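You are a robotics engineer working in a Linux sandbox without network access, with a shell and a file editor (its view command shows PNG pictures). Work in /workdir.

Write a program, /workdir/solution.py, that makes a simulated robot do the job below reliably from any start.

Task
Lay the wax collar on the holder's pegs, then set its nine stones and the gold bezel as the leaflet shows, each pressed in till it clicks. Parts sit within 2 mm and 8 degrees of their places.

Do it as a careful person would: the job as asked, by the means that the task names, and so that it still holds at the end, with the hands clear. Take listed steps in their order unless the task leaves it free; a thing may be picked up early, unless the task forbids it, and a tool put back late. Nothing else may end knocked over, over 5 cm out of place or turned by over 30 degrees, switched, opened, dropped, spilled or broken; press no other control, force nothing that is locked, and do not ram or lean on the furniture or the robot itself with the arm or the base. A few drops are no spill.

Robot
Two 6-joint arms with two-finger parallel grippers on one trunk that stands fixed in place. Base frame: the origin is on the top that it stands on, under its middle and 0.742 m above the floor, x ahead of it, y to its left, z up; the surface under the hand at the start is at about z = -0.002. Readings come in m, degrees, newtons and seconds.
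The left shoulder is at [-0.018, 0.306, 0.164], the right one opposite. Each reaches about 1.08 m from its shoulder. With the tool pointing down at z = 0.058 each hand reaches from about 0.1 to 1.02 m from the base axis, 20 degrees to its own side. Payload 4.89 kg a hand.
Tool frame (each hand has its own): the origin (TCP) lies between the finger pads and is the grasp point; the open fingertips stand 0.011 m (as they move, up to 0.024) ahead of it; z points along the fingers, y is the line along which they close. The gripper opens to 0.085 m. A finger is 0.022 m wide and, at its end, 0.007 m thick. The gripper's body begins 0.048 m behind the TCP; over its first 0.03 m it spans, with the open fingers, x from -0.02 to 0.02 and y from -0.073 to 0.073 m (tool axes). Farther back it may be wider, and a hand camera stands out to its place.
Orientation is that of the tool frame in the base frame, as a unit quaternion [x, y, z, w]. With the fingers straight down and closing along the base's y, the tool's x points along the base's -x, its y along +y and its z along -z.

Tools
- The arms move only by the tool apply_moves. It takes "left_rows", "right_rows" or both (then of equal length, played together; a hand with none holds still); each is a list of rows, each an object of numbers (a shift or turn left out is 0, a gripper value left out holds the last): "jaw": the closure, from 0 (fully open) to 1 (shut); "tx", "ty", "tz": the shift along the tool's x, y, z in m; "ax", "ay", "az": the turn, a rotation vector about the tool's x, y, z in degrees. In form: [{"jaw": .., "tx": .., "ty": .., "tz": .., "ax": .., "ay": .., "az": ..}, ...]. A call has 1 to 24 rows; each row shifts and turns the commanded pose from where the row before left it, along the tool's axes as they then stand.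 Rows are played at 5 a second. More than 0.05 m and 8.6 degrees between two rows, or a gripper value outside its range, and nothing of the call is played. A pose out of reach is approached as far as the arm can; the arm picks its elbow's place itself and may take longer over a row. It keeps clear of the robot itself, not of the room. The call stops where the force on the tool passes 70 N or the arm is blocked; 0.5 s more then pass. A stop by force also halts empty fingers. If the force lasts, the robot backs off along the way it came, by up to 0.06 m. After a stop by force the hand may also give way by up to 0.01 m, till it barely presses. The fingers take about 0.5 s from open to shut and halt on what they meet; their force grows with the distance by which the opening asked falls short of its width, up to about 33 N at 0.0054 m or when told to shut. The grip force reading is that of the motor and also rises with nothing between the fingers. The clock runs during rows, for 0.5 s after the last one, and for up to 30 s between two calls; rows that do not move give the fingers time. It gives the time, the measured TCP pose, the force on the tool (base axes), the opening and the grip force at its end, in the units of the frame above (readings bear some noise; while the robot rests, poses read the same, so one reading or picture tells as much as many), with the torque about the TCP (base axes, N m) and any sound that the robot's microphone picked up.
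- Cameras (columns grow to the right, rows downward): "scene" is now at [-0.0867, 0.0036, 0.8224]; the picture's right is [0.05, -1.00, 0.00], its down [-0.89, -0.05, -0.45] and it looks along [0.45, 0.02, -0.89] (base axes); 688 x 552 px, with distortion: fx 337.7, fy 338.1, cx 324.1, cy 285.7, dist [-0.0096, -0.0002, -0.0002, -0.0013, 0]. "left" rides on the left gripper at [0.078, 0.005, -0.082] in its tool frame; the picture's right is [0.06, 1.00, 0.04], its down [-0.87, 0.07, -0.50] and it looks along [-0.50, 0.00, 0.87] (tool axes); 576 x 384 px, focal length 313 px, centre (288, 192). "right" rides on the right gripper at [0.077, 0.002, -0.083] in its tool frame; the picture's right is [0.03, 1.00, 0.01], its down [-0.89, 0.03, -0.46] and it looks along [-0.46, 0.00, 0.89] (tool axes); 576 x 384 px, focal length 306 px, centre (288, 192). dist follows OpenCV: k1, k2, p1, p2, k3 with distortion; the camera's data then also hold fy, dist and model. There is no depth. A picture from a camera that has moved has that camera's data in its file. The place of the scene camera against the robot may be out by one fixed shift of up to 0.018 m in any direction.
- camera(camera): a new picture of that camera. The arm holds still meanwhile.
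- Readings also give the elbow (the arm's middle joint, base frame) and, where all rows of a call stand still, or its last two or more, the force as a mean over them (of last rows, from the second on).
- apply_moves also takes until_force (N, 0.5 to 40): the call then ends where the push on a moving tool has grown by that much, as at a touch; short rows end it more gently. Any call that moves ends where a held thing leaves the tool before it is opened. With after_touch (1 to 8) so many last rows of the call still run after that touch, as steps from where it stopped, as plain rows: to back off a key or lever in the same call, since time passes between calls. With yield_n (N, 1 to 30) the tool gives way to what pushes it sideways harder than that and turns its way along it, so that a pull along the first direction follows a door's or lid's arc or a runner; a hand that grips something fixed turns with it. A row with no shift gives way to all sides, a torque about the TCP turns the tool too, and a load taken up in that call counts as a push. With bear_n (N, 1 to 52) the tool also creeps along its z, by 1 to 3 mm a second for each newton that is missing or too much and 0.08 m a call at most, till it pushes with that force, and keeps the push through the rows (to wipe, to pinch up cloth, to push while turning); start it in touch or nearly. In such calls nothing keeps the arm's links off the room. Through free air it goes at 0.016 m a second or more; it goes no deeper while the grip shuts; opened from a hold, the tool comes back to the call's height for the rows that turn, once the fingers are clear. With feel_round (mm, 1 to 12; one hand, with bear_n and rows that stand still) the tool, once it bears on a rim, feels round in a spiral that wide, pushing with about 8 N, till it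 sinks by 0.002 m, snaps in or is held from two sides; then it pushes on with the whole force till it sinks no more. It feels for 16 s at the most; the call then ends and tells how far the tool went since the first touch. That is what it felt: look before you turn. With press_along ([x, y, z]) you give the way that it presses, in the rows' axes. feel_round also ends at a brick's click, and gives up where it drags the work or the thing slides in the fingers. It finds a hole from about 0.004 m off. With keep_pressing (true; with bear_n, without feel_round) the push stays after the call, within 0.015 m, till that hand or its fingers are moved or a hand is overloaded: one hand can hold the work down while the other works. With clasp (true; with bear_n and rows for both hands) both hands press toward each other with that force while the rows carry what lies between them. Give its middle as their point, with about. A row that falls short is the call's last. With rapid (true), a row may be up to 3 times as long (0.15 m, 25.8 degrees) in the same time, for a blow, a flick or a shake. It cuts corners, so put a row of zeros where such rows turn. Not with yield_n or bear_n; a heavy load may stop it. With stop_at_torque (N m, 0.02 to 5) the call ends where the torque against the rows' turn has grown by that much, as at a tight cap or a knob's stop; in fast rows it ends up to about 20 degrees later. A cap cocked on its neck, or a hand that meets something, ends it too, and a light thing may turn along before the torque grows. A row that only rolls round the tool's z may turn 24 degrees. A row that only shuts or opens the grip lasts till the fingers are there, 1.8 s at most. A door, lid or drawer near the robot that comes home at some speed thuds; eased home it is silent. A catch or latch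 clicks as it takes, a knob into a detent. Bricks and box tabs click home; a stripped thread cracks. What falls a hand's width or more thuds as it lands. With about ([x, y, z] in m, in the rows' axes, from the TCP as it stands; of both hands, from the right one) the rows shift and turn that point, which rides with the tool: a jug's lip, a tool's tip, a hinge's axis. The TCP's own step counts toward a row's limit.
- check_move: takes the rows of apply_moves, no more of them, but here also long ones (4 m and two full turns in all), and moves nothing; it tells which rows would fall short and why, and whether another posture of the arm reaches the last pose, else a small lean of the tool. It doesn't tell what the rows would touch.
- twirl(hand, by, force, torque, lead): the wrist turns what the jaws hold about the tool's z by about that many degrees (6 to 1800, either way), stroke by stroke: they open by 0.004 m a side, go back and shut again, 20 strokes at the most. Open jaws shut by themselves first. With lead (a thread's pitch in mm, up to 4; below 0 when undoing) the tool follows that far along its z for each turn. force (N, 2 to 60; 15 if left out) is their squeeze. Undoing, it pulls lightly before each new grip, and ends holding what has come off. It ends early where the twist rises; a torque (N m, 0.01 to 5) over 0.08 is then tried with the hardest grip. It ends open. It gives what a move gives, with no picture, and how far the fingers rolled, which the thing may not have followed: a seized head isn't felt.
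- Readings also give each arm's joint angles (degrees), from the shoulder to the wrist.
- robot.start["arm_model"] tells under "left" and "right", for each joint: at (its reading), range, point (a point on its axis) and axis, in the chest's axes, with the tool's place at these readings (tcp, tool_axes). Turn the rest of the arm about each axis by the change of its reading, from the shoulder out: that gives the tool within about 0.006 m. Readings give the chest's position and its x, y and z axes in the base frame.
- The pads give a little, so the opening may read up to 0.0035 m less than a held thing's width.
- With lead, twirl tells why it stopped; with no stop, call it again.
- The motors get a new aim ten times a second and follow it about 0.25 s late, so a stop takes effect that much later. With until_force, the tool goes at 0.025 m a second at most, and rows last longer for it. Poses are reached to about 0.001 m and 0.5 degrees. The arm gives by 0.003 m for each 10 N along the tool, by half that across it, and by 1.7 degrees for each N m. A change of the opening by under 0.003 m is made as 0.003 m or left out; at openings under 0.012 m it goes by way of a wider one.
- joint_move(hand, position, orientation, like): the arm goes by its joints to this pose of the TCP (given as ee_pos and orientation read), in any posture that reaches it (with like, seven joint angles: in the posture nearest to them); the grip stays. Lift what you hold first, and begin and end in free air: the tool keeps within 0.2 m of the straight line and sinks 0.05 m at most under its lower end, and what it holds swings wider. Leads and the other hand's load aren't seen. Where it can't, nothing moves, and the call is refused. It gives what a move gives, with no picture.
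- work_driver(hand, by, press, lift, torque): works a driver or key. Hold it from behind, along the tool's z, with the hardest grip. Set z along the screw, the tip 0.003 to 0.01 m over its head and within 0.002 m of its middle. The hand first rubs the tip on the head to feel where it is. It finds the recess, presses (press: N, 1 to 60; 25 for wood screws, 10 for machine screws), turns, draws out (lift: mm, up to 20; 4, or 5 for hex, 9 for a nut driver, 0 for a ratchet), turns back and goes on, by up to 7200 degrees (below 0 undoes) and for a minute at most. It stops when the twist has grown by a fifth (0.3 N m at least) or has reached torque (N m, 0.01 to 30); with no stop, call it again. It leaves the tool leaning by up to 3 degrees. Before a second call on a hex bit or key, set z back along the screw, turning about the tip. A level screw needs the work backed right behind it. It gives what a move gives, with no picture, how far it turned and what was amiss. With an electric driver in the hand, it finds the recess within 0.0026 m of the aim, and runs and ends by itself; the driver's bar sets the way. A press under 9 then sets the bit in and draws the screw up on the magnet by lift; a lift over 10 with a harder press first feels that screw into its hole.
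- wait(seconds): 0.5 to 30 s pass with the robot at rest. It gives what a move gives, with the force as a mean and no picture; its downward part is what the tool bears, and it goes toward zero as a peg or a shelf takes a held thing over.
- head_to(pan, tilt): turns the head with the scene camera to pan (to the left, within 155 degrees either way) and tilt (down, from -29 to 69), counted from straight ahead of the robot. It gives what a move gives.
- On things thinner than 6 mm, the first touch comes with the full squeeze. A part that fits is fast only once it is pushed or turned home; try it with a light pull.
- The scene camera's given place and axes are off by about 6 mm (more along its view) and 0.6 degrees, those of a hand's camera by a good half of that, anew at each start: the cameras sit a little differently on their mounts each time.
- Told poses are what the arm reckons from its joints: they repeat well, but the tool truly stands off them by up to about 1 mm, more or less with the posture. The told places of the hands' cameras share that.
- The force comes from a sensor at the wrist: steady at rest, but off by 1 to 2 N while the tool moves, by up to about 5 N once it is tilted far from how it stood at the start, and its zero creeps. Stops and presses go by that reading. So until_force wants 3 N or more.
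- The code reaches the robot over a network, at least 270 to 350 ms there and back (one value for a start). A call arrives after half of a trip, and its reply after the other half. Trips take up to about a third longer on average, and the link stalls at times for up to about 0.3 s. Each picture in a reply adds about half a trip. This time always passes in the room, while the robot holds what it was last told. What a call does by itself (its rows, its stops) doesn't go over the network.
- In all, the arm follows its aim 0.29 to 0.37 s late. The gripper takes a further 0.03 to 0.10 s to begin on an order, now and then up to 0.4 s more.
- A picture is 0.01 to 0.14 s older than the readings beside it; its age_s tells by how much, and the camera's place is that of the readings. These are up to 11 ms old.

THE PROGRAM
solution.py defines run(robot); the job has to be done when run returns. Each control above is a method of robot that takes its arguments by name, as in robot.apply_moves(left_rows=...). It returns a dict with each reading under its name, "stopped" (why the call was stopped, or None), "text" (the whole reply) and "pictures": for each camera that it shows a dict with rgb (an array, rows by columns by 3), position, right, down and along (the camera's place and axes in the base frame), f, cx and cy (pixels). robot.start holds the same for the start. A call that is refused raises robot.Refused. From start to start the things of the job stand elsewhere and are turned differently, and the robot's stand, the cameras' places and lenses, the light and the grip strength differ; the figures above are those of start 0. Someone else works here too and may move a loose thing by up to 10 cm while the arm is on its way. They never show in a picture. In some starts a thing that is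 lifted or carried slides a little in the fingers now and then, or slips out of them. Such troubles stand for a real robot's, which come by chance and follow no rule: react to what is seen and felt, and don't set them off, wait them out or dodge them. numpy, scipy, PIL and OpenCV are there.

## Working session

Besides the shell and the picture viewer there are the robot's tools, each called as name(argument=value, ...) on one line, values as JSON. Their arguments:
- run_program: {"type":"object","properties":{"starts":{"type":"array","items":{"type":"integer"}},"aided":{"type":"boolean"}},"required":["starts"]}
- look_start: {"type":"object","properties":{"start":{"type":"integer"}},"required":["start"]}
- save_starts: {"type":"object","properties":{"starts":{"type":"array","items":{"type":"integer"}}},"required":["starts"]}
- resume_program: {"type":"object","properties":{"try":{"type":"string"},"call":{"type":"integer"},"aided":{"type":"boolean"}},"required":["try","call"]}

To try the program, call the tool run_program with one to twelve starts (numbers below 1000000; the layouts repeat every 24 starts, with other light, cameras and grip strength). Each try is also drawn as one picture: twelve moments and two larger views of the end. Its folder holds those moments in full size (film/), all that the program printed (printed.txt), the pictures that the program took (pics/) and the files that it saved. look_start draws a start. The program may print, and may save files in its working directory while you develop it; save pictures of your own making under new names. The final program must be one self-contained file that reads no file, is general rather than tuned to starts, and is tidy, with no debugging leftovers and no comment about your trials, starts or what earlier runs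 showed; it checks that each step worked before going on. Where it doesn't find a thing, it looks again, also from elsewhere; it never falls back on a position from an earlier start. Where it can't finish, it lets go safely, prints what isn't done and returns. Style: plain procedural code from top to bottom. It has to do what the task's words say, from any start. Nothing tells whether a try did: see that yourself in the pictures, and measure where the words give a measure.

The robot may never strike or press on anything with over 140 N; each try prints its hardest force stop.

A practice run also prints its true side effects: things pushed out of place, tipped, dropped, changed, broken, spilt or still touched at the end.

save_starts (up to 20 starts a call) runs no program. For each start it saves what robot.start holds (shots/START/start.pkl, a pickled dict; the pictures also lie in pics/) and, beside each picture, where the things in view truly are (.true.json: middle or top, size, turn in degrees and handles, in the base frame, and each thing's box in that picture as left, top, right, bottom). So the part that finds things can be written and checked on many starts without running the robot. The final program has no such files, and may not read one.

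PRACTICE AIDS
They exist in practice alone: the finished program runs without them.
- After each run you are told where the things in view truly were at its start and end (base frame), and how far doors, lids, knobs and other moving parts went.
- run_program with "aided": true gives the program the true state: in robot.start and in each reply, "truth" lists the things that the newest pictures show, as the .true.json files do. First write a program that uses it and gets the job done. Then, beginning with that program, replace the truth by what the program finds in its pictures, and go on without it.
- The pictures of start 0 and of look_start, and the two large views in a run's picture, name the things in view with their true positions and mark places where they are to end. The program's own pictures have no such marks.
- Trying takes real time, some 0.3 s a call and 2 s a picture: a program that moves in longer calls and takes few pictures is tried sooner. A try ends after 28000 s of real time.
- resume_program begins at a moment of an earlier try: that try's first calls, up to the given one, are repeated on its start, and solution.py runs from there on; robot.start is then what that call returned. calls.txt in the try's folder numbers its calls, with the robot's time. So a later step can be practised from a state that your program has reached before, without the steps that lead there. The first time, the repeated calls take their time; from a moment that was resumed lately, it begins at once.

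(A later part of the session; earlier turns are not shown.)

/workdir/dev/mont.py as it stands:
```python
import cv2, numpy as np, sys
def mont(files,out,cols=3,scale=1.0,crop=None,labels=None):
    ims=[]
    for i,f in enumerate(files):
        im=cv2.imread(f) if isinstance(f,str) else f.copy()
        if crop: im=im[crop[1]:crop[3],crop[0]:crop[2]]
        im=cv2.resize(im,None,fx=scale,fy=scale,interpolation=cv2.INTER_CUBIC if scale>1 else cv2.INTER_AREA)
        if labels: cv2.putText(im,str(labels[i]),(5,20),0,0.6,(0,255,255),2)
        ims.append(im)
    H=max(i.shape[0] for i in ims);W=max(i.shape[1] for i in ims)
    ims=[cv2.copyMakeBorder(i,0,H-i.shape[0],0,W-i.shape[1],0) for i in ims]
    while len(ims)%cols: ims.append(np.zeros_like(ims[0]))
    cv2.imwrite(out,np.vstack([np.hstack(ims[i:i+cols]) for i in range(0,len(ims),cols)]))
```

```bash
cd /workdir; cat src/4_see.py src/5_fit.py
```

```text
# ---------------------------------------------------------------- pictures

def view_of(hand, picture, tool, opening, other_tool):
    """A picture with its camera, and a mask of where the robot isn't in it."""
    axes = np.array([picture[name] for name in ('right', 'down', 'along')]).T
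    rgb = np.asarray(picture['rgb'], np.float32)
    view = dict(hand=hand, rgb=rgb, tool=tool, f=picture['f'], centre=np.array([picture['cx'], picture['cy']]) - 0.5,
                told=pose(np.array(picture['position']) * 1000, Rotation.from_matrix(axes).as_matrix()),
                smooth=cv2.GaussianBlur(rgb, (0, 0), 1.0), free=np.ones(rgb.shape[:2], np.float32))
    for box in finger_boxes(opening, 1.5):
        cover(view['free'], view, apply(tool, box))
    upper, _ = arm_balls(hand, tool) or (POLE, None)
    for *place, radius in np.vstack([POLE, upper, *(arm_balls(OTHER[hand], other_tool) or ())]):
        cover(view['free'], view, place + 1.15 * radius * BALL)
    return view


BALL = unit(np.array([[x, y, z] for x in (-1, 0, 1) for y in (-1, 0, 1) for z in (-1, 0, 1)], float))


def camera_of(view):
    return view['told'] @ BODY['mount'][view['hand']]


def pixels(view, seen):
    """Where points that are given in the camera's frame lie in the picture."""
    return np.clip(seen[..., :2] / np.maximum(seen[..., 2:], 1e-3) * view['f'] + view['centre'], -9999, 9999)


def project(view, points):
    return pixels(view, apply(inverse(camera_of(view)), points))


def sample(image, places):
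    """The image at these pixel places; zero outside it."""
    grid = np.asarray(places, np.float32).reshape(len(places), -1, 2)
    return cv2.remap(image, grid, None, cv2.INTER_LINEAR).reshape(places.shape[:-1] + image.shape[2:])


def cover(mask, view, points):
    """Blanks in a mask what the hull of these points hides."""
    seen = apply(inverse(camera_of(view)), points)
    if seen[:, 2].min() > 5:
        cv2.fillConvexPoly(mask, cv2.convexHull(np.rint(pixels(view, seen)).astype(np.int32)), 0)


def hue_of(rgb):
    """The logs of red and of blue over green; grey is zero."""
    logs = np.log(rgb + 6)
    return logs[..., ::2] - logs[..., 1:2]


TABLE_RGB = np.array([85, 103, 113], np.float32)
TABLE_HUE = hue_of(TABLE_RGB)


def white_balance(views):
    """The gains that turn the commonest colour into the table's."""
    colours = np.vstack([view['smooth'][::4, ::4][view['free'][::4, ::4] > 0] for view in views])
    hues = hue_of(colours)
    counts, edges, _ = np.histogram2d(*hues.T, 100, [[-1, 1], [-1, 1]])
    peak = np.unravel_index(cv2.GaussianBlur(counts, (0, 0), 1.5).argmax(), counts.shape)
    return TABLE_RGB / np.median(colours[length(hues - edges[list(peak)] - 0.01) < 0.06], axis=0)


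def colours_at(view, points):
    """At these points the hue, the log of the brightness against the table's, and whether they are seen."""
    places = project(view, points)
    rgb = sample(view['smooth'], places) * BODY['gains'][view['hand']]
    light = np.log((rgb.mean(axis=-1) + 6) / (TABLE_RGB.mean() + 6))
    return hue_of(rgb), light, sample(view['free'], places) > 0.99


def behind_leaflet(view, points):
    """Which of these points the leaflet hides."""
    eye = camera_of(view)[:3, 3]
    corners = np.array([[x, y, z] for x, z in ((-0.005, 0), (0.23, 0.66), (0.47, 0)) for y in (-0.51, 0.51)])
    corners = apply(ROOM['leaflet'], corners * ROOM['leaflet width'])
    level = points[..., 2].mean()
    shadow = eye + (corners - eye) * (eye[2] - level) / np.maximum(eye[2] - corners[:, 2:], 10)
    outline = cv2.convexHull(shadow[:, :2].astype(np.float32))[:, 0]
    inward = (np.roll(outline, -1, axis=0) - outline) @ [[0, 1], [-1, 0]]
    return (points[..., :2] @ inward.T > (outline * inward).sum(axis=1)).all(axis=-1)


def likeness(hue, wanted, strictness=1.5):
    """From 0 for grey and other colours to 1 for the wanted colour."""
    along = hue @ wanted
    across = hue @ (-wanted[1], wanted[0])
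    return np.clip((along - strictness * np.abs(across)) / np.dot(wanted, wanted), 0, 1)


def looks_bare(hue, light):
    """The table's blue, or the dark grey of the flat plates on it."""
    return (length(hue - TABLE_HUE) < 0.12) | ((length(hue - TABLE_HUE / 4) < 0.2) & (light < -0.25))


def looks_white(hue, light):
    return (length(hue - (0.03, -0.05)) < 0.17) & (light > 0.0)


# ---------------------------------------------------------------- the map of the table

MAP_CELL = 2.0
MAP = np.dstack(np.meshgrid(np.arange(-90, 810, MAP_CELL), np.arange(-720, 720, MAP_CELL), [0.0], indexing='ij'))


def map_value(values, points):
    cells = np.rint((points[..., :2] - MAP[0, 0, :2]) / MAP_CELL).astype(int)
    cells = np.clip(cells, 0, np.array(values.shape) - 1)
    return values[cells[..., 0], cells[..., 1]]


def level(height):
    """The map's points at this height over the table."""
    return MAP + (ROOM['table'] + height) * UP


def mosaic(views, points, measure, leaflet_hides=True):
    """The mean of measure(hue, light) at these points, over the views that show them."""
    total = count = 0
    for view in views:
        hue, light, seen = colours_at(view, points)
        if leaflet_hides:
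            seen &= ~behind_leaflet(view, points)
        total, count = total + measure(hue, light) * seen, count + seen
    return (total / np.maximum(count, 1)).astype(np.float32)


def best_match(values, outside, radius, yaws, height):
    """Finds a shape on the map, given the distance of points from it. Gives its contrast and its pose."""
    steps = np.arange(-radius // MAP_CELL, 1 - (-radius // MAP_CELL)) * MAP_CELL
    patch = np.dstack(np.meshgrid(steps, steps, [0.0], indexing='ij'))
    best = (-np.inf, None)
    for yaw in yaws:
        distance = outside(patch @ turn(z=yaw))
        inner, rim = distance < 0, (distance > 0) & (distance < 12)
        scores = cv2.filter2D(values, -1, inner / inner.sum() - rim / rim.sum(), borderType=cv2.BORDER_CONSTANT)
        cell = np.unravel_index(scores.argmax(), scores.shape)
        if scores[cell] > best[0]:
            best = (scores[cell], pose(MAP[cell] + (ROOM['table'] + height) * UP, turn(z=yaw)))
    return best


def find_leaflet(views):
    """Finds the leaflet by the long white edge of its near foot."""
    def outside(points):
        return np.where((np.abs(points[..., 1]) < 170) & (points[..., 0] < 9), -points[..., 0], np.inf)

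    def papery(hue, light):
        return 0.5 * looks_white(hue, light) + 0.5 * ~looks_bare(hue, light)

    contrast, foot = best_match(mosaic(views, level(0), papery, False), outside, 180, np.arange(-40.0, 41.0), 0)
    if contrast < 0.55:
        return False
    along = np.arange(-400, 401)
    face = np.array([[(z / 2.75, y, z) for y in along] for z in range(6, 60, 3)])
    filled = mosaic(views, apply(foot, face), looks_bare, False).mean(axis=0) < 0.45
    runs, _ = ndimage.label(ndimage.binary_closing(filled, np.ones(15)) | (np.abs(along) < 100))
    ends = along[runs == runs[400]][[0, -1]]
    ROOM['leaflet'], ROOM['leaflet width'] = foot @ pose((0, ends.mean(), 0)), np.ptp(ends) + 4.0
    return True


def spot_holder(views):
    """The holder's rough pose: the wooden board, turned so that its reddish bed lies right."""
    def outside(points):
        return box_distance([np.abs(points[..., k]) - BOARD_HALF[k] * ROOM['scale'] for k in (0, 1)])

    top = BOARD_HEIGHT + BED_HEIGHT
    wood = mosaic(views, level(BOARD_HEIGHT), lambda hue, _: likeness(hue, (0.25, -0.35), 0.5))
    contrast, middle = best_match(wood, outside, 150, np.arange(0, 180, 3.0), top)
    red = mosaic(views, level(top), lambda hue, _: hue[..., 0])
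    bed = ARC_RADIUS * ROOM['scale'] * radial(np.linspace(-80, 80, 40))
    ways = [middle @ pose(axes=turn(z=yaw)) @ pose((0, -BOARD_MIDDLE[1] * ROOM['scale'], 0)) for yaw in (0, 180)]
    return max(ways, key=lambda way: map_value(red, apply(way, bed)).mean()) if contrast > 0.5 else None


def collar_half_width(angles):
    share = (np.asarray(angles) / COLLAR_ANGLE) ** 2
    return 18.3 - 11.7 * share + 2.0 * share ** 2


def spot_collar(views, height=16):
    """The collar's rough pose, from its green crescent."""
    def outside(points):
        x, y = points[..., 0] / ROOM['scale'], points[..., 1] / ROOM['scale'] - 55
        angle = np.abs(np.degrees(np.arctan2(x, -y)))
        across = np.abs(np.hypot(x, y) - ARC_RADIUS) - collar_half_width(np.minimum(angle, 85))
        return np.maximum(across, 1.5 * (angle - 85))

    green = mosaic(views, level(height), lambda hue, _: likeness(hue, (-0.45, -0.22), 0.8))
    contrast, middle = best_match(green, outside, 120, np.arange(0, 360, 3.0), height)
    return middle @ pose((0, 55 * ROOM['scale'], 0)) if contrast > 0.3 else None


def disc(diameter):
    return cv2.getStructuringElement(cv2.MORPH_ELLIPSE, (int(diameter) | 1,) * 2)


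def table_corner():
    """The pose of the table's far left corner."""
    patches, _ = ndimage.label(ROOM['open'] > 10)
    top = MAP[patches == 1 + np.bincount(patches.ravel())[1:].argmax()]
    axes = min((turn(z=yaw) for yaw in np.arange(-15, 15, 0.5)),
               key=lambda axes: (top @ axes[:, 0]).max() - top.mean(axis=0) @ axes[:, 0] + np.ptp(top @ axes[:, 1]) / 2)
    return pose(axes=axes) @ pose((top @ axes).max(axis=0) + (10, 10, 0))


def map_clutter(views, collar):
    """Maps the distance from whatever else is bulky: from what hides a wide patch of table in most views."""
    bulky = mosaic(views, level(0), lambda hue, light: ~looks_bare(hue, light)) > 0.6
    bulky &= holder_distance(level(0)) > 25
    known = [(apply(collar, (0, -55, 0)), 130), ((0, 0), 100), (HUB, 140), (HUB * (1, -1, 1), 140)]
    for middle, radius in known:
        bulky &= length(MAP[..., :2] - middle[:2]) > radius
    bulky = cv2.morphologyEx(bulky.astype(np.uint8), cv2.MORPH_CLOSE, disc(40 / MAP_CELL))
    bulky = cv2.morphologyEx(bulky, cv2.MORPH_OPEN, disc(56 / MAP_CELL)) > 0
    bulky[-1] = True
    blue = mosaic(views, level(0), lambda hue, _: length(hue - TABLE_HUE) < 0.12)
    ROOM['open'] = ndimage.distance_transform_edt(ndimage.median_filter(blue, 3) > 0.6) * MAP_CELL
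    ROOM['corner'] = table_corner()
    ROOM['clutter'] = (ndimage.distance_transform_edt(~bulky) - ndimage.distance_transform_edt(bulky)) * MAP_CELL


def woodiness(views, points):
    """From 0 to 1, how well the colour at these points agrees with that of the holder's board."""
    def measure(hand):
        return lambda hue, _: np.clip(1.8 - length((hue - BODY['wood'][hand]) / (0.05, 0.1)), 0, 1)

    return np.max([mosaic([view for view in views if view['hand'] == hand], points, measure(hand))
                   for hand in {view['hand'] for view in views}], axis=0)


def around(values, radius):
    """For each cell the values on a circle round it, sorted."""
    shifts = np.rint(radius * radial(np.arange(0, 360, 30))[:, :2]).astype(int)
    return np.sort([np.roll(values, shift, (0, 1)) for shift in shifts], axis=0)


def spot_parts(views, name, points):
    """The places on a grid of points where something of this part's colour and size lies, the likeliest first."""
    def colour(hue, light):
        if part['hue'] is None:
            return light + 1 - 2.5 * np.clip(length(hue) - 0.08, 0, 0.4)
        return likeness(hue, part['hue'], 1.0 if part['dome'] else 0.5)

    part = PARTS[name]
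    cell = length(points[0, 1] - points[0, 0]) / ROOM['scale']
    small, large = np.array(part['half']) / cell
    wooden = woodiness(views, points)
    values = mosaic(views, points, colour) * (1 - wooden)
    outside = around(cv2.GaussianBlur(values, (0, 0), 1.5 / cell), 1.15 * large + 6 / cell)[-4]
    scores = cv2.GaussianBlur(values, (0, 0), 0.45 * small) - outside
    if not part['dome']:
        ring = around(cv2.dilate(values, disc(5 / cell)), (small + large) / 2 - 1.4 / cell)[1:7].mean(axis=0)
        ring = cv2.GaussianBlur(ring - np.maximum(outside, cv2.blur(values, (3, 3))), (0, 0), 1.5 / cell)
        scores = np.maximum(ring, scores / 2)
    bare = np.maximum(mosaic(views, points, looks_bare), holder_distance(points) < 7)
    scores *= around(0.4 + 0.6 * bare, 1.15 * large + 6 / cell)[3:9].mean(axis=0)
    x, y, _ = np.moveaxis(apply(inverse(ROOM['holder']['right']), points) / ROOM['scale'], -1, 0)
    on_tab = np.maximum(np.abs(np.abs(x) - TAB_MIDDLE[0]), np.abs(y - TAB_MIDDLE[1])) < TAB_HALF
    peaks = (scores == cv2.dilate(scores, disc(3 * large))) & (scores > 0.12) & ~(on_tab & (part['hue'] is None))
    peaks &= map_value(ROOM['clutter'], points) > -6
    return sorted(zip(scores[peaks].tolist(), points[peaks]), key=lambda found: -found[0])


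# ---------------------------------------------------------------- fitting outlines to pictures
#
# An outline function gives, for an eye in the thing's own frame, pieces of the thing's outline:
# points, their tangents, points that show the thing's colour, and how much mere shading counts.

def polygon_edges(corners, spacing, ends=0.04):
    """Points along an anticlockwise line through corners, with their tangents and outward normals."""
    points, tangents = [], []
    for start, end in zip(corners, corners[1:]):
        count = max(1, round(length(end - start) / spacing))
        shares = ends + (1 - 2 * ends) * (np.arange(count) + 0.5) / count
        points.append(start + shares[:, None] * (end - start))
        tangents.append(np.tile(unit(end - start), (count, 1)))
    return np.vstack(points), np.vstack(tangents), np.cross(np.vstack(tangents), UP)


def bed_edges():
    arc = radial(np.linspace(-BED_ANGLE, BED_ANGLE, 60))
    return polygon_edges(np.vstack([BED_OUTER * arc, BED_INNER * arc[::-1], BED_OUTER * arc[:1]]), 5)


def board_edges():
    corners = BOARD_MIDDLE + BOARD_HALF * np.array([(-1, -1), (1, -1), (1, 1), (-1, 1), (-1, -1)])
    return polygon_edges(np.c_[corners, np.full(5, -BED_HEIGHT)], 7)


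def collar_edges():
    angles = np.linspace(-COLLAR_ANGLE + 1, COLLAR_ANGLE - 1, 75)
    width = collar_half_width(angles)[:, None]
    lines = [(ARC_RADIUS + width) * radial(angles), ((ARC_RADIUS - width) * radial(angles))[::-1]]
    lines += [peg + EYELET_RADIUS * radial(np.linspace(62, 298, 17) - 10 * np.sign(peg[0])) for peg in PEGS]
    return [np.vstack(column) for column in zip(*(polygon_edges(line, 5) for line in lines))]


BED_EDGES, BOARD_EDGES, COLLAR_EDGES = bed_edges(), board_edges(), collar_edges()


def rounded_outline(edges, eye, thickness, rounding):
    """Where the line of sight grazes a plate with rounded edges."""
    points, _, normals = edges
    slant, steep = unit(np.c_[((eye - points) * normals).sum(axis=1), eye[2] - points[:, 2]]).T[..., None]
    drop = np.where(slant > 0, thickness - rounding, rounding) + rounding * slant
    return points + rounding * (steep - 1) * normals - drop * UP


def holder_outline(eye):
    points, tangents, normals = BED_EDGES
    slant = ((eye - points) * normals).sum(axis=1) / eye[2]
    sharp = (slant < 0) | (slant > 0.2)
    bed = (points[sharp], tangents[sharp], points, 1.0)
    points, tangents, normals = BOARD_EDGES
    return [bed, (rounded_outline(BOARD_EDGES, eye, BOARD_HEIGHT, BOARD_ROUNDING), tangents, points - 6 * normals, 0.15)]


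def collar_outline(eye):
    points, tangents, normals = COLLAR_EDGES
    return [(rounded_outline(COLLAR_EDGES, eye, COLLAR_THICKNESS, COLLAR_ROUNDING), tangents, points - 2 * normals, 0.15)]


def part_corners(name):
    """Points whose hull is the part."""
    part = PARTS[name]
    ring = radial(np.arange(0, 360, 9))
    if part['repeat'] == 90:
        ring = np.array([(x * a, y * b, 0) for x in (1, -1) for y in (1, -1) for a, b in ((1, 0.8), (0.8, 1))])
    ring = ring * (*part['half'], 0)
    return np.vstack([ring] + [ring * np.cos(rise) + (part['wall'] + part['dome'] * np.sin(rise)) * UP
                               for rise in (0, 0.4, 0.8, 1.2)])


def part_outline(name):
    """The outline function of a part."""
    def outline(eye):
        along = unit(corners.mean(axis=0) - eye)
        right = np.linalg.svd(along[None])[2][1]
        flat = (corners - eye) @ np.c_[right, np.cross(right, along)] / ((corners - eye) @ along)[:, None]
        hull = cv2.convexHull(flat.astype(np.float32), returnPoints=False)[:, 0]
        hull = np.r_[hull, hull[0]]
        way = np.r_[0, np.cumsum(length(np.diff(flat[hull], axis=0)))]
        points, ahead = (np.stack([np.interp((np.arange(48) + start) / 48 * way[-1], way, axis)
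                                   for axis in corners[hull].T], axis=1) for start in (0.5, 0.55))
        return [(points, unit(ahead - points), inner, 0.4)]

    corners = part_corners(name)
    inner = corners * (0.6, 0.6, 1) if PARTS[name]['dome'] else corners[40:80] * (0.91, 0.91, 0.9)
    return outline


def find_edges(view, places, normals, own, shading, reach):
    """Along each outward normal, where the thing's own colour gives way to another, and how sharply."""
    offsets = np.arange(-reach - 2, reach + 2.1, 0.5)
    lines = places[:, None] + offsets[:, None] * normals[:, None]
    aside = (normals @ [[0, 1], [-1, 0]])[:, None]
    profiles = np.mean([sample(view['rgb'], lines + k * aside) for k in (-1.5, -0.5, 0.5, 1.5)], axis=0)
    unshaded = profiles @ (np.eye(3) - (1 - shading) * np.outer(own, own))
    slopes = 2 * length(ndimage.gaussian_filter1d(unshaded, 1.5, axis=1, order=1, mode='nearest'))
    foreign = length(unit(profiles + 3) - own)
    best = (slopes[:, 4:-4] * np.clip(foreign[:, 8:] - foreign[:, :-8] + 0.06, 0.02, 0.4)).argmax(axis=1) + 4
    for _ in range(2):
        best = np.clip(best + np.argmax([slopes[np.arange(len(best)), best + k] for k in (-1, 0, 1)], axis=0) - 1, 4, len(offsets) - 5)
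    before, peak, after = (slopes[np.arange(len(best)), best + k] for k in (-1, 0, 1))
    shift = np.clip(0.25 * (before - after) / np.minimum(before - 2 * peak + after, -1e-9), -0.5, 0.5)
    return offsets[best] + shift, np.where(peak >= np.maximum(before, after), peak, 0)


def match_outline(view, outline, to_camera, reach):
    """For the outline's points in view: the points, their edges in the picture, the normals, and which are sharp."""
    matches = []
    for points, tangents, inner, shading in outline(np.linalg.inv(to_camera)[:3, 3]):
        places, ahead, inner = (pixels(view, apply(to_camera, p)) for p in (points, points + 0.1 * tangents, inner))
        normals = unit(ahead - places) @ [[0, 1], [-1, 0]]
        colours = unit(np.vstack([sample(view['rgb'], inner)[sample(view['free'], inner) > 0.99], np.ones(3)]))
        own = unit(np.median(colours[np.ptp(colours, axis=1) >= np.median(np.ptp(colours, axis=1))], axis=0))
        offsets, strengths = find_edges(view, places, normals, own, shading, reach)
        seen = np.minimum(*(sample(view['free'], places + k * normals) for k in (-2, 2))) > 0.99
        matches.append([column[seen] for column in
                        (points, places + offsets[:, None] * normals, normals, strengths > 1.0)])
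    return [np.concatenate(column) for column in zip(*matches)]


def fit_outline(views, outline, guess, freedom, reaches=(6, 4, 3, 2, 2), pivot=np.zeros(3)):
    """Moves a thing from its guessed pose till its outline lies on the edges in the views.

    freedom holds the spread allowed to its shift (3) and its turn about pivot (3), and may go on with
    that of the scale (1) and of the camera's place on its mount (6). Each picture may also be off by
    a part of a pixel. The result's 'match' is the share of the outline that lies on an edge.
    """
    def moved(x):
        return guess @ pose(pivot) @ step_pose(x) @ pose(-pivot)

    def to_camera(k, x):
        size = np.diag([ROOM['scale'] + x[6]] * 3 + [1])
        return inverse(camera_of(views[k]) @ step_pose(x[7:])) @ moved(x) @ size

    def misses(x):
        return np.concatenate([((pixels(views[k], apply(to_camera(k, x), points)) + x[13 + 2 * k:15 + 2 * k] - edges)
                                * normals).sum(axis=1) for k, (points, edges, normals, _) in enumerate(matches)])

    spread = np.r_[freedom, np.zeros(13 - len(freedom)), np.full(2 * len(views), 0.4)]
    basis = np.diag(spread)[spread > 0]
    amounts = np.zeros(len(basis))
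    for reach in reaches:
        x = amounts @ basis
        matches = [match_outline(view, outline, to_camera(k, x), reach) for k, view in enumerate(views)]
        sharp = np.concatenate([match[3] for match in matches])
        before = left = misses(x)
        slopes = np.stack([(misses(x + 0.001 * row) - before) / 0.001 for row in basis], axis=1)
        for softness in (reach, reach / 2, reach / 4, reach / 5):
            weighted = slopes.T * 3 * sharp / (1 + (left / softness) ** 2)
            change = np.linalg.solve(weighted @ slopes + np.eye(len(basis)), -weighted @ before - amounts)
            left = before + slopes @ change
        amounts = amounts + change
    x = amounts @ basis
    return dict(pose=moved(x), scale=ROOM['scale'] + x[6], mount=step_pose(x[7:]),
                match=(sharp * np.exp(-left ** 2)).sum() / max(len(left), 12 * len(views)))
```

```bash
cd /workdir; cat src/6_look.py; cat dev/build.py dev/ed.py dev/lib.py dev/dig.py; ls dev; ls
```

```text
# ---------------------------------------------------------------- looking for things

def take_view(hand):
    picture = BODY['robot'].camera(camera=hand)['pictures'][hand]
    view = view_of(hand, picture, tool_now(hand), opening_now(hand), tool_now(OTHER[hand]))
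    BODY['camera'][hand] = inverse(view['tool']) @ camera_of(view)
    return view


def use_hand(hand):
    if not park(OTHER[hand]):
        raise RuntimeError(f'the {OTHER[hand]} arm cannot be taken out of the way')
    BODY['working'] = hand


def look_at(hand, point, distance, yaw, pitch):
    """A view of a point, taken as nearly as there is room for from this distance and way; None if there is none."""
    use_hand(hand)
    if opening_now(hand) > 3:
        open_to(hand, 0)
    changes = [(more, turned, leaned) for more in (0, 35, 80, 150) for turned in range(-180, 180, 20)
               for leaned in (0, -15, 15, -30, 30)]
    tries = 0
    for more, turned, leaned in sorted(changes, key=lambda change: np.abs(change) @ (1, 1, 4)):
        sight = apply(BODY['camera'][hand], np.linspace(0, distance + more, 8)[:, None] * (0, -0.2, 1))
        axes = pointing_down(yaw + turned, pitch + leaned)
        goal = pose(point - axes @ sight[-1], axes)
        if goal[2, 3] > ROOM['table'] + 60 and fits(hand, goal, 0, [sight[:-2]]):
            if travel(hand, goal):
                return take_view(hand)
            tries += 1
            if tries > 12:
                break
    return None


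def sweep(count):
    """Views of the whole table by both hands. They are taken from other places each time."""
    views = []
    for hand in (BODY['working'], OTHER[BODY['working']]):
        use_hand(hand)
        open_to(hand, 0 if count % 2 else FULL_OPENING)
        for x, y, z, pitch in ((340, 150, 260, 3), (420, 350, 340, 8), (340, 330, 250, 35), (290, 130, 250, 38)):
            axes = pointing_down(SIDE[hand] * (0, 35, -35)[count % 3], pitch)
            goals = [pose((x, -SIDE[hand] * (y - inward), z), axes) for inward in (0, 40, 80, 130)]
            if any(fits(hand, goal, opening_now(hand)) and travel(hand, goal) for goal in goals):
                views.append(take_view(hand))
    return views


def survey():
    """Finds the leaflet, the holder and the collar roughly, and maps the rest. Gives the views and the collar."""
    views = []
    for count in range(3):
        views += sweep(count)
        for hand in SIDE:
            BODY['gains'][hand] = white_balance([view for view in views if view['hand'] == hand])
        if find_leaflet(views):
            holder, collar = spot_holder(views), spot_collar(views)
            if holder is not None and collar is not None:
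                ROOM['holder'] = {hand: holder for hand in SIDE}
                map_clutter(views, collar)
                return views, collar
    raise RuntimeError('the leaflet, the holder or the collar is nowhere to be seen')


def measure_holder(hand):
    """Measures the holder as this hand knows it, and with it its size and how the hand's camera truly sits."""
    views = []
    for offset in (0, 30, -30):
        holder = ROOM['holder'][hand]
        for along, distance, yaw, pitch in ((-70, 175, -80, 35), (70, 170, -80, -5), (0, 200, -60, 42),
                                            (0, 270, 0, -12), (-70, 170, 80, -5), (70, 175, 80, 35)):
            view = look_at(hand, apply(holder, (along, -55, 0)), distance, yaw_of(holder) + 90 + yaw + offset, pitch)
            views += [view] if view else []
        if len(views) < 5:
            continue
        fit = fit_outline(views, holder_outline, holder, (8, 8, 8, 0, 0, 4, 0.04, 2, 2, 6, 0.4, 0.4, 0.4),
                          (16, 14, 12, 10, 8, 6, 4, 3, 2, 2, 2))
        if fit['match'] > 0.75:
            BODY['mount'][hand] = BODY['mount'][hand] @ fit['mount']
            ROOM['holder'][hand], ROOM['scale'] = fit['pose'], fit['scale']
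            ROOM['table'] = fit['pose'][2, 3] - (BED_HEIGHT + BOARD_HEIGHT) * fit['scale']
            board = apply(fit['pose'], patch_round((0, -30, -BED_HEIGHT), 25))
            colours = [colours_at(view, board) for view in views]
            BODY['wood'][hand] = np.median(np.vstack([hue[seen] for hue, _, seen in colours]), axis=0)
            return views
    raise RuntimeError('the holder could not be measured')


def locate_collar(hand, rough):
    """The collar's pose from two close views of where it was; None if they don't show it well."""
    middle = apply(rough, (0, -55, 0))
    yaw = wrapped(yaw_of(rough) - yaw_of(tool_now(hand)), 180) + yaw_of(tool_now(hand))
    views = list(filter(None, (look_at(hand, middle, 200, yaw + turned, -3) for turned in (-70, 70))))
    if not views:
        return None
    guesses = [rough, spot_collar(views, rough[2, 3] - ROOM['table'])]
    results = [fit_outline(views, collar_outline, guess, (8, 8, 8, 6, 6, 5), (12, 10, 8, 6, 4, 3, 2, 2),
                           np.array([0, -65, 0])) for guess in guesses if guess is not None]
    best = max(results, key=lambda fit: fit['match'])
    return best['pose'] if best['match'] > 0.6 else None


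def resting_level(points):
    """These points, set to about the height of a stone's middle that lies there."""
    points = points * (1, 1, 0) + ROOM['table'] * UP
    tops = np.array([BOARD_HEIGHT, BOARD_HEIGHT + BED_HEIGHT + COLLAR_THICKNESS]) * ROOM['scale']
    ground = np.max([top * (holder_distance(points + (top - 1) * UP) < 0) for top in tops], axis=0)
    return points + (np.maximum(ground, 2.5) + 5)[..., None] * UP


def note_sightings(views, names, points):
    """Adds to the places where loose parts seem to lie."""
    points = resting_level(points)
    for name in names:
        for score, place in spot_parts(views, name, points)[:6]:
            if all(length((place - known)[:2]) > 9 for known in ROOM['ruled out'][name]):
                ROOM['sightings'][name] = [sighting for sighting in ROOM['sightings'][name]
                                           if length((place - sighting[1])[:2]) > 12] + [(score, place)]


def patch_round(place, radius):
    steps = np.arange(-radius, radius, 1.0)
    return np.dstack(np.meshgrid(steps, steps, [0.0], indexing='ij')) + place


def middle_of(name):
    return PARTS[name]['wall'] * 0.6 * ROOM['scale'] * UP


def turned_over(name, lying):
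    return lying @ pose(PARTS[name]['wall'] * ROOM['scale'] * UP, turn(x=180))


def beads_on_top(views, name, lying):
    """Of the two poses in which the bezel has this outline, the one that agrees with where its beads are seen."""
    sides = lying, turned_over(name, lying)
    view, side = max(((view, side) for view in views for side in (0, 1)),
                     key=lambda way: unit(apply(inverse(sides[way[1]]), camera_of(way[0])[:3, 3]))[2])
    ring = radial(np.arange(0, 360, 3)) * (*np.subtract(PARTS[name]['half'], 1.5), 0)
    ring = apply(sides[side], (ring + (PARTS[name]['wall'] + BEAD_HEIGHT) * UP) * ROOM['scale'])
    ripples = np.abs(np.fft.rfft(np.log(sample(view['rgb'], project(view, ring))[:, 0] + 6))) / len(ring)
    return sides[side if length(ripples[BEADS - 2:BEADS + 3]) > 0.017 else 1 - side]


def fit_part(views, name, place):
    """The best fit of a part that lies about here, whether upright or tipped."""
    def fit(yaw, tilt, leeway):
        guess = pose(place, turn(z=yaw) @ turn(y=tilt)) @ pose(-middle_of(name))
        return fit_outline(views, outline, guess, (3, 3, 4, leeway, leeway, 30 * bool(repeat)), (8, 6, 4, 3, 2, 2),
                           middle_of(name))

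    repeat, outline = PARTS[name]['repeat'], part_outline(name)
    upright = max((fit(yaw, 0, 0) for yaw in range(0, repeat or 1, 30)), key=lambda result: result['match'])
    tipped = max((fit(yaw, tilt, 25) for tilt, turns in ((25, 90), (90, 45))
                  for yaw in range(0, 360, turns)), key=lambda result: result['match'])
    return tipped if tipped['match'] > upright['match'] + 0.08 and 9 < tilt_of(tipped['pose']) < 150 else upright


def hand_for(place):
    """The hand that has the most room to take something there; the working one if it has enough."""
    def room(hand):
        counts = [sum(fits(hand, pose(place, pointing_down(yaw, pitch)) @ pose((0, 0, -24)), 20, room=-10)
                      for yaw in range(0, 360, 30)) for pitch in (0, -20, 20)]
        return min(counts[0], 9), sum(counts) * (counts[0] < 9), hand == BODY['working']

    return max(SIDE, key=room)


def check_sighting(name, place):
    """Looks closely at a place. Gives the hand, the part's pose and the view from above, or None."""
    hand = hand_for(place)
    above = look_at(hand, place, 170, yaw_of(tool_now(hand)), 15)
    if above is None:
        return None
    spots = [spot for _, spot in spot_parts([above], name, resting_level(patch_round(place, 70)))
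             if length((spot - place)[:2]) < 30
             and all(length((spot - known)[:2]) > 9 for known in ROOM['ruled out'][name])]
    if not spots:
        wider = look_at(hand, place, 280, yaw_of(above['tool']) + 90, 15)
        note_sightings([above, wider or above], [name], patch_round(place, 190))
        return None
    views = [above]
    for turned, pitch in ((0, -25), (90, -20), (180, -20)):
        view = look_at(hand, spots[0], 165, yaw_of(above['tool']) + turned, pitch)
        views += [view] if view else []
        fit = fit_part(views, name, spots[0])
        if not 0.4 < fit['match'] < 0.7:
            break
    if fit['match'] < 0.55:
        ROOM['ruled out'][name].append(spots[0])
        note_sightings(views[-1:], [name], patch_round(place, 140))
        return None
    return hand, fit['pose'] if PARTS[name]['dome'] else beads_on_top(views, name, fit['pose']), above


def find_part(name):
    """Checks the likeliest places for a loose part, and searches the table anew when there is none left."""
    for count, least in enumerate((0.3, 0.22, 0.15, 0.12)):
        if count:
            views = sweep(count)
            for view in views:
                note_sightings([view], [name], MAP)
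            note_sightings(views, [name], MAP)
        for _ in range(6):
            ROOM['sightings'][name].sort(key=lambda sighting: sighting[0])
            if ROOM['sightings'][name] and ROOM['sightings'][name][-1][0] > least:
                found = check_sighting(name, ROOM['sightings'][name].pop()[1])
                if found:
                    return found
    return None


import glob,sys
src=''.join(open(f).read() for f in sorted(glob.glob('/workdir/src/[0-9]_*.py'))).rstrip()+'\n'
args=sys.argv[1:]
if 'final' not in args:
    for a in args: src+=open(a).read()
    src+='\nTRACED=%r\n'%(tuple(open('/workdir/dev/traced.txt').read().split()),)+open('/workdir/dev/wrap.py').read()
compile(src,'solution.py','exec');open('/workdir/solution.py','w').write(src);print(len(src.split('\n')),'lines')
import os;os.chdir('/workdir/src')
def sub(p,*pairs):
    s=open(p).read()
    for a,b in pairs:
        assert s.count(a)==1,(p,a,s.count(a));s=s.replace(a,b)
    open(p,'w').write(s)
def between(p,a,b,new):
    s=open(p).read();i=s.index(a);j=s.index(b,i) if b else len(s);open(p,'w').write(s[:i]+new+s[j:])
import pickle,time,glob,sys,os,json
for _f in sorted(glob.glob('/workdir/src/[0-9]_*.py')): exec(compile(open(_f).read(),_f,'exec'))
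np.set_printoptions(suppress=True,linewidth=220,precision=2)
sys.path.insert(0,'/workdir/dev')
from mont import mont
def tl(st,c): return pose(np.array(st[c+'_ee_pos'])*1e3,Rotation.from_quat(st[c+'_orientation']).as_matrix())
def reset():
    BODY.clear();ROOM.clear()
    BODY.update({'mount':{h:np.eye(4) for h in SIDE},'gains':{}});ROOM.update(table=-4.,scale=1.03)
def oldviews(run):
    V=[]
    for tag,c,r,st in pickle.load(open(f'/workdir/runs/{run}/log.pkl','rb')):
        if tag=='start' or c=='scene': continue
        v=view_of(c,r['pictures'][c],tl(st,c),st[c+'_opening']*1e3,tl(st,OTHER[c]));v['tag']=tag;v['truth']=r.get('truth');V.append(v)
    return V
def runname(s): return f'006_start{s}' if s<12 else f'007_start{s}'
def survey_of(s):
    reset();V=oldviews(runname(s))[:8]
    for h in SIDE: BODY['gains'][h]=white_balance([v for v in V if v['hand']==h])
    return V
def truths(s):
    T={}
    for tag,c,r,st in pickle.load(open(f'/workdir/runs/{runname(s)}/log.pkl','rb')):
        for t in r.get('truth',[]): T[t['name']+str(t['centre'])]=t
    return list(T.values())
def bgr(v): return v['rgb'][...,::-1].astype(np.uint8).copy()
def cell(p): return tuple(((np.array(p)[:2]-MAP[0,0,:2])/MAP_CELL).round().astype(int)[::-1].tolist())
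def runlog(run):
    """the logged calls of a run, with their pictures put back"""
    d=glob.glob(f'/workdir/runs/{run}')[0];L=pickle.load(open(d+'/log.pkl','rb'))
    files=sorted((f for f in glob.glob(d+'/pics/*.png') if not os.path.basename(f).startswith('000')),key=lambda f:int(os.path.basename(f).split('_')[0]))
    for l,f in zip([l for l in L if l[0]=='camera'],files):
        assert l[1]['camera'] in f
        l[2]['pictures'][l[1]['camera']]['rgb']=cv2.imread(f)[...,::-1].copy()
    return L
def runviews(run,state=True):
    reset();L=runlog(run);V=[];st=L[0][2]
    if state:
        r,b=pickle.load(open(glob.glob(f'/workdir/runs/{run}')[0]+'/state.pkl','rb'));ROOM.update(r);BODY.update(b)
    for i,(n,kw,r) in enumerate(L):
        if n=='apply_moves' and isinstance(r,dict): st=r
        if n=='camera':
            c=kw['camera'];v=view_of(c,r['pictures'][c],tl(st,c),st[c+'_opening']*1e3,tl(st,OTHER[c]));v['n']=i;v['truth']=r.get('truth');V.append(v)
    if state and 'wood' not in BODY:
        BODY['wood']={};ROOM['corner']=table_corner()
        for h in SIDE:
            C=[colours_at(v,apply(ROOM['holder'][h],patch_round((0,-30,-BED_HEIGHT),25))) for v in V[8:20] if v['hand']==h]
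            BODY['wood'][h]=np.median(np.vstack([a[b] for a,_,b in C]),axis=0)
    return V
def overlay(v,outline,P,half=45,z=6,reach=2):
    tc=inverse(camera_of(v))@P@np.diag([ROOM['scale']]*3+[1])
    pts,edges,nn,sharp=match_outline(v,outline,tc,reach);p=pixels(v,apply(tc,pts))
    c=project(v,apply(P,(0,0,5))).round().astype(int)-half
    im=cv2.warpAffine(bgr(v),np.array([[z,0,-z*c[0]],[0,z,-z*c[1]]],float),(2*half*z,)*2,flags=cv2.INTER_CUBIC)
    for a,e,s in zip(p,edges,sharp):
        cv2.circle(im,tuple(((a-c)*z).round().astype(int).tolist()),2,(0,255,255),-1);cv2.circle(im,tuple(((e-c)*z).round().astype(int).tolist()),2,(0,255,0) if s else (0,0,255),-1)
    return im
def state(run):
    reset();r,b=pickle.load(open(glob.glob(f'/workdir/runs/{run}')[0]+'/state.pkl','rb'));ROOM.update(r);BODY.update(b)
def why(h,T,op=0):
    f=np.vstack(finger_boxes(op));UN=['base']*5+['shoulder']*4+['upper']*11+['elbow']*4;LN=['fore']*10+['w1']*5+['w2']*4+['w3']*3+['hand']*3+['cam']*2+['finger']*len(f)
    if arm_balls(h,T) is None: return 'unreachable',posture_of(h,T).round().tolist()
    b=np.vstack([*arm_balls(h,T),np.c_[apply(T,f),np.zeros(len(f))]]);out=['body %.0f'%body_gap(h,T,f,rest_of_body(h,tool_of(OTHER[h],PARKED)))]
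    for n,d in (('wall',wall_distance(b[:,:3])),('leaf',leaflet_distance(b[:,:3])),('holder',holder_distance(b[:,:3],h))):
        d=d-b[:,3];out.append('%s %.0f %s'%(n,d.min(),(UN+LN)[d.argmin()]))
    return ', '.join(out),posture_of(h,T).round().astype(int).tolist()
"""one line per attempt"""
import re,sys,glob
def go(d):
    out=[];cur=''
    for l in open(d+'/trace.txt'):
        m=re.match(r' *(\d+) +(\w+)\((.*?)\)(?: -> (.*?))?(?: \| (.*))?$',l.rstrip())
        if not m: continue
        n,f,a,r,st=m.groups();r=r or '';st=st or ''
        if ') -> ' in l: a=l[l.index('(')+1:l.index(') -> ')];r=l[l.index(') -> ')+5:].split(' | ')[0].strip()
        snd=''.join(' *'+s.upper() for s in ('snap','pop','thud','crack','click') if ' '+s in st)
        mt=re.search(r'match:(\S+?)\}',r)
        if f in('set_part','lay_collar','measure_holder','check_seats'): out.append(cur);cur='%s %s'%(n,a.replace(' stone','')[:16] if f=='set_part' else f[:8]+' '+a[:1])
        elif f=='sweep': cur+=' SWEEP'
        elif f=='check_sighting': cur+=' [%s'%(r[1].upper() if r!='None' else '-')
        elif f=='fit_part': cur+=' f'+mt[1][1:]+('' if ' t0.0' in r else '/T'+re.search(r' t(\d+)',r)[1])
        elif f=='fit_outline': cur+=' '+mt[1][1:]+(' s'+re.search(r'scale:(\S+)',r)[1]+' '+r[7:r.index(' t0')] if 'holder' in a else '')
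        elif f=='take_part': cur+=' take'+(r.split(' y')[0]+'>'+('t'+r.split(' t')[1][:-3] if float(r.split(' t')[1][:-1])>2 else '') if r!='None' else '-FAIL')
        elif f=='lower_until_touch': cur+=' h'+'%.1f'%float(r or 99)
        elif f=='grip_as_seen':
            d_=float(r[1:].split()[0])-float(a[a.index('<')+1:].split()[0]) if r.startswith('<') else 99
            if abs(d_)>.1: cur+=' SLID%.1f'%d_
        elif f=='push': cur+=' p'+a.split()[1]
        elif f=='feel_for_seat': cur+=' FEEL'
        elif f in('press_home','put_down','carry_collar','take_collar','grip_lightly','locate_collar'): cur+=' '+{'press_home':'top','put_down':'PUTDOWN','carry_collar':'carry'+a[0],'grip_lightly':'light','take_collar':'take'+a[0],'locate_collar':'loc'+a[0]}[f]+('-FAIL' if r in('False','None') else '')
        elif f=='put_in_seat': cur+=' seat'+('-FAIL' if r=='False' else '')
        elif f=='travel' and r=='False': cur+=' X' if not cur.endswith('X') else 'X'
        if 'limit' in st or 'blocked' in st: cur+=' !STOP%s'%n
        if 'left the' in st or 'leaves' in st or 'slip' in st: cur+=' !LOST%s'%n
        cur+=snd
    print('==',d);print('\n'.join(x for x in out+[cur] if x.strip()!='SWEEP' and (ALL or re.search(r'FAIL|FEEL|PUT|SLID|POP|X|!|SWEEP|\[-|/T|THUD|CRACK|top',x))))
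ALL='-a' in sys.argv
for a in sys.argv[1:]:
    for d in sorted(glob.glob('/workdir/runs/'+a),key=lambda d:int(d.split('start')[-1])): go(d)
a.txt
b.txt
b1.py
ba.pkl
ba.py
ba2.py
ba3.pkl
ba3.py
ba4.pkl
ba4.py
ba5.py
ba6.py
ba7.py
base.py
build.py
c1.py
c2.py
c3.py
dig.py
drops.py
e.py
e1.py
e2.py
e3.py
e4.py
ed.py
eh.py
g1.py
g10.py
g11.py
g12.py
g13.py
g2.py
g3.py
g4.pkl
g4.py
g5.py
g6.py
g7.py
g8.py
g9.py
geo.py
h1.py
h2.py
h3.py
h4.py
h4a.txt
h4b.txt
h5.py
h6.py
k1.py
lib.py
m1.pkl
m1.py
m2.py
m3.pkl
m3.py
m4.py
mont.py
r1.py
show.py
stack0.0015.npy
stack0.npy
sv.py
t1.py
t2.py
t3.py
t4.py
t5.py
t6.py
t7.py
t8.py
tilts.py
traced.txt
wrap.py
x1.py
x2.py
x3.py
x4.py
x5.py
dev
pics
runs
shots
solution.py
src
start0
view
```

```bash
cd /workdir; cat dev/wrap.py dev/traced.txt dev/x4.py dev/x5.py dev/drops.py; ls runs | tail -30; cd dev; python dig.py -a '028_start22'
```

```text
# ======== development wrapper
import pickle as _pickle, traceback as _tb, time as _time
_run = run
class _Proxy:
    def __init__(s, r): s.r = r; s.Refused = r.Refused; s.start = r.start; s.log = [('start', {}, s.strip(r.start))]
    def strip(s, rep):
        rep = dict(rep); rep['pictures'] = {k: {a: b for a, b in p.items() if a != 'rgb'} for k, p in rep.get('pictures', {}).items()}; return rep
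    def __getattr__(s, name):
        def call(**kw):
            try: rep = getattr(s.r, name)(**kw)
            except s.Refused as e:
                s.log.append((name, kw, 'refused: %s' % e)); print('REFUSED', name, str(e)[:150]); raise
            s.log.append((name, kw, s.strip(rep))); return rep
        return call
_T = []
def _short(v):
    if isinstance(v, np.ndarray):
        if v.shape == (4, 4): return '<%.1f %.1f %.1f y%.1f t%.1f>' % (*v[:3, 3], yaw_of(v), min(tilt_of(v), 180 - tilt_of(v)))
        return str(v.round(2).tolist()) if v.size < 14 else '[..]'
    if isinstance(v, dict): return 'view' if 'rgb' in v else '{' + ' '.join('%s:%s' % (k, _short(x)) for k, x in v.items() if k != 'mount' or abs(x - np.eye(4)).max() > 0) + '}'
    if isinstance(v, (list, tuple)): return '(' + ' '.join(map(_short, v)) + ')' if len(v) < 7 else '(%d)' % len(v)
    if isinstance(v, (float, np.floating)): return '%.2f' % v
    return getattr(v, '__name__', str(v))
_depth = [0]
def _trace(name):
    f = globals().get(name)
    if f is None: return
    def g(*a, **k):
        if name == 'fit_outline' and _T and 'fit_part(' in _T[-1] and '->' not in _T[-1]: return f(*a, **k)
        i = len(_T); rb = BODY.get('robot')
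        _T.append('%4d %s%s(%s)' % (len(rb.log) if rb else 0, ' ' * _depth[0], name, ' '.join([_short(x) for x in (a[:3] if name == 'fit_outline' else a[:2] if name == 'travel' else a)] + ['%s=%s' % (q, _short(x)) for q, x in k.items() if q != 'pivot']))); _depth[0] += 1
        try: r = f(*a, **k)
        finally: _depth[0] -= 1
        _T[i] += ' -> ' + _short(r)
        if a and isinstance(a[0], str) and a[0] in SIDE and name in _MOVES:
            h = a[0]; R = BODY['reading']
            _T[i] += ' | %s F%s op%.1f g%.1f %s %s' % (_short(tool_now(h)), R[h + '_ft_force'], opening_now(h), R[h + '_gripper_force'], R.get('heard') or '', (R['stopped'] or '')[27:75])
        return r
    globals()[name] = g
_MOVES = ('travel', 'glide', 'open_to', 'feel_for_seat', 'push')
for _n in _MOVES + TRACED: _trace(_n)
def run(robot):
    p = _Proxy(robot); t = _time.process_time()
    try: _run(p)
    except Exception: print(_tb.format_exc()[-900:])
    _pickle.dump(p.log, open('log.pkl', 'wb')); open('trace.txt', 'w').write('\n'.join(_T) + '\n')
    _pickle.dump(({k: v for k, v in ROOM.items()}, {k: v for k, v in BODY.items() if k != 'robot'}), open('state.pkl', 'wb'))
    print('calls', len(p.log), 'pictures', sum(l[0] == 'camera' for l in p.log), 'snaps', sum(isinstance(l[2], dict) and 'snap' in str(l[2].get('heard')) for l in p.log), 'clock', BODY['reading']['clock'], 'cpu %.0f' % (_time.process_time() - t))
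find_leaflet spot_holder spot_collar measure_holder locate_collar look_at sweep fit_part check_sighting carry_collar take_collar lay_collar grip_lightly lower_until_touch take_part grip_as_seen put_in_seat press_home put_down set_part fit_outline spot_parts
_set_part, _part_grips = set_part, part_grips
def true_tilt(place):
    t = min(BODY['robot'].log[[i for i, l in enumerate(BODY['robot'].log) if l[0] == 'camera'][-1]][2]['truth'], key=lambda t: length(np.array(t['centre']) * 1e3 - place))
    return t['tilt']
_yaw = [None]
def part_grips(*a):
    return [g for g in _part_grips(*a) if _yaw[0] is None or abs(wrapped(yaw_of(g) - _yaw[0])) < 20]
def set_part(name, angle):
    if abs(BODY['robot'].start['left_ee_pos'][1] + 0.0285) > 0.002 or abs(BODY['robot'].start['left_ee_pos'][0] - 0.474) > 0.002: return _set_part(name, angle)
    if angle < 0: return True
    for k in range({'gold bezel': 1, 'square stone': 2, 'round stone': 2, 'small oval stone': 1}.get(name, 0)):
        hand, lying, above = find_part(name)
        mid = apply(lying, middle_of(name))
        print(name, len(BODY['robot'].log), 'true tilt', true_tilt(mid), 'seen %.0f z %.1f' % (tilt_of(lying), lying[2, 3]))
        lie = turned_over(name, lying)
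        if tilt_of(lying) > 30:
            _yaw[0] = np.degrees(np.arctan2(-lying[1, 2], -lying[0, 2])) + 180
            lie = pose(mid, turn(z=_yaw[0]) @ turn(y=180)) @ pose(-middle_of(name))
        lie = raised(lie, lowest_of(name, lying) - lowest_of(name, lie))
        grip = take_part(hand, name, lie, above); _yaw[0] = None
        if grip is not None and name in ('square stone', 'round stone'):
            c = apply(grip, middle_of(name)); grip = pose(c, turn(y=90)) @ pose(-c) @ grip
        ROOM['sightings'][name].append((9.0, put_down(hand, name, grip) if grip is not None else mid))
    print(name, 'real from', len(BODY['robot'].log))
    return _set_part(name, angle) or True
def run(robot):
    import time
    BODY.update(robot=robot, reading=robot.start)
    for k in range(30):
        r = robot.apply_moves(left_rows=[dict(tz=0.003)] * 4 if k == 0 else [dict(tz=0.0005)]); z = r['left_ee_pos'][2]; a = (r['clock'], r.get('heard'), z, r['left_ft_force'][2])
        time.sleep(8)
        r = robot.apply_moves(left_rows=[{}]); print(a, r['clock'], r.get('heard'), r['left_ee_pos'][2], r['left_ft_force'][2])
        if r['left_ee_pos'][2] < robot.start['left_ee_pos'][2] - 0.0014: break
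from lib import *
for d in sorted(sum((glob.glob('/workdir/runs/'+a) for a in sys.argv[1:]),[])):
    try: L=pickle.load(open(d+'/log.pkl','rb'))
    except Exception: continue
    if len(L[0])!=3 or not os.path.exists(d+'/trace.txt'): continue
    tr=[(int(l.split()[0]),l.split('(')[1].split(')')[0]) for l in open(d+'/trace.txt') if ' set_part(' in l or ' lay_collar(' in l]
    for i,(n,kw,r) in enumerate(L):
        if isinstance(r,dict) and 'left the tool' in str(r.get('stopped')) and tr:
            h='left' if 'left_rows' in kw else 'right';nm=[b for a,b in tr if a<=i][-1]
            key={'gold':'bezel'}.get(nm.split()[0],' '.join(nm.split()[:-1])) if nm[0]!='<' else 'collar'
            ok=lambda t:t['name']==key or key in('bezel','collar') and key in t['name']
            old={tuple(t['centre']) for l in L[:i] if isinstance(l[2],dict) for t in l[2].get('truth') or [] if ok(t)}
            new=next(((t['centre'],t['tilt']) for l in L[i:] if l[0]=='camera' for t in l[2].get('truth') or [] if ok(t) and tuple(t['centre']) not in old),None)
            prev=[l for l in L[:i] if l[0]=='apply_moves'][-1][2]
            print(d[14:],i,nm,'from',(tl(prev,h)[:3,3]).round(),'at',tl(r,h)[:3,3].round(),r['stopped'][11:17],'of',len(kw[h+'_rows']),r.get('heard'),new)
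024_start0
024_start1
024_start15
024_start2
024_start20
024_start9
026_start2
027_start0
027_start10
027_start11
027_start15
027_start2
027_start22
027_start3
027_start7
028_start0
028_start10
028_start12
028_start13
028_start14
028_start22
028_start4
028_start5
028_start6
028_start8
029_start22
030_start8
031_start8
032_start22
033_start22
== /workdir/runs/028_start22
33 measure_ l .92 s1.02 389.7 -41.0 22.3 y-83.3
52 measure_ r .89 s1.02 389.9 -40.5 22.6 y-83.3
75 lay_coll < locr .88 .88 taker .88 h-0.5 light carryr .96 h-0.2 locr .89 .89
112 large oval 0.00 [L f.95 take<0.2 0.0 28.3> .75 h-4.5 seat .91 h2.1 p24 *SNAP
138 gold bezel 0.00 [L f.77 take<0.2 0.0 27.7> .75 h-4.8 seat .85 h2.0 p24 p34 top-FAIL h1.1 p34 p52 [- f.43 f.34 [- f.46/T44 f.46/T81 f.30 [- f.53/T87 f.41/T82 f.40/T76 [- f.49/T79 f.49/T79 f.40/T79 [- f.59/T84 f.47/T76 f.38/T83 [- SWEEP [- f.31 [- f.53/T82 f.50/T82 f.46/T81 [- f.50/T78 f.44/T78 f.40/T80 [- f.41/T86 f.36/T87 [- [- SWEEP [- f.41/T74 f.42/T73 f.43/T76 [- f.25 [- [- f.44/T83 f.40/T81 [- f.47/T80 f.44/T79 f.41/T78 [- SWEEP [- f.41/T86 f.33/T57 [- XX [- [- [- [- f.50/T88 f.36
```

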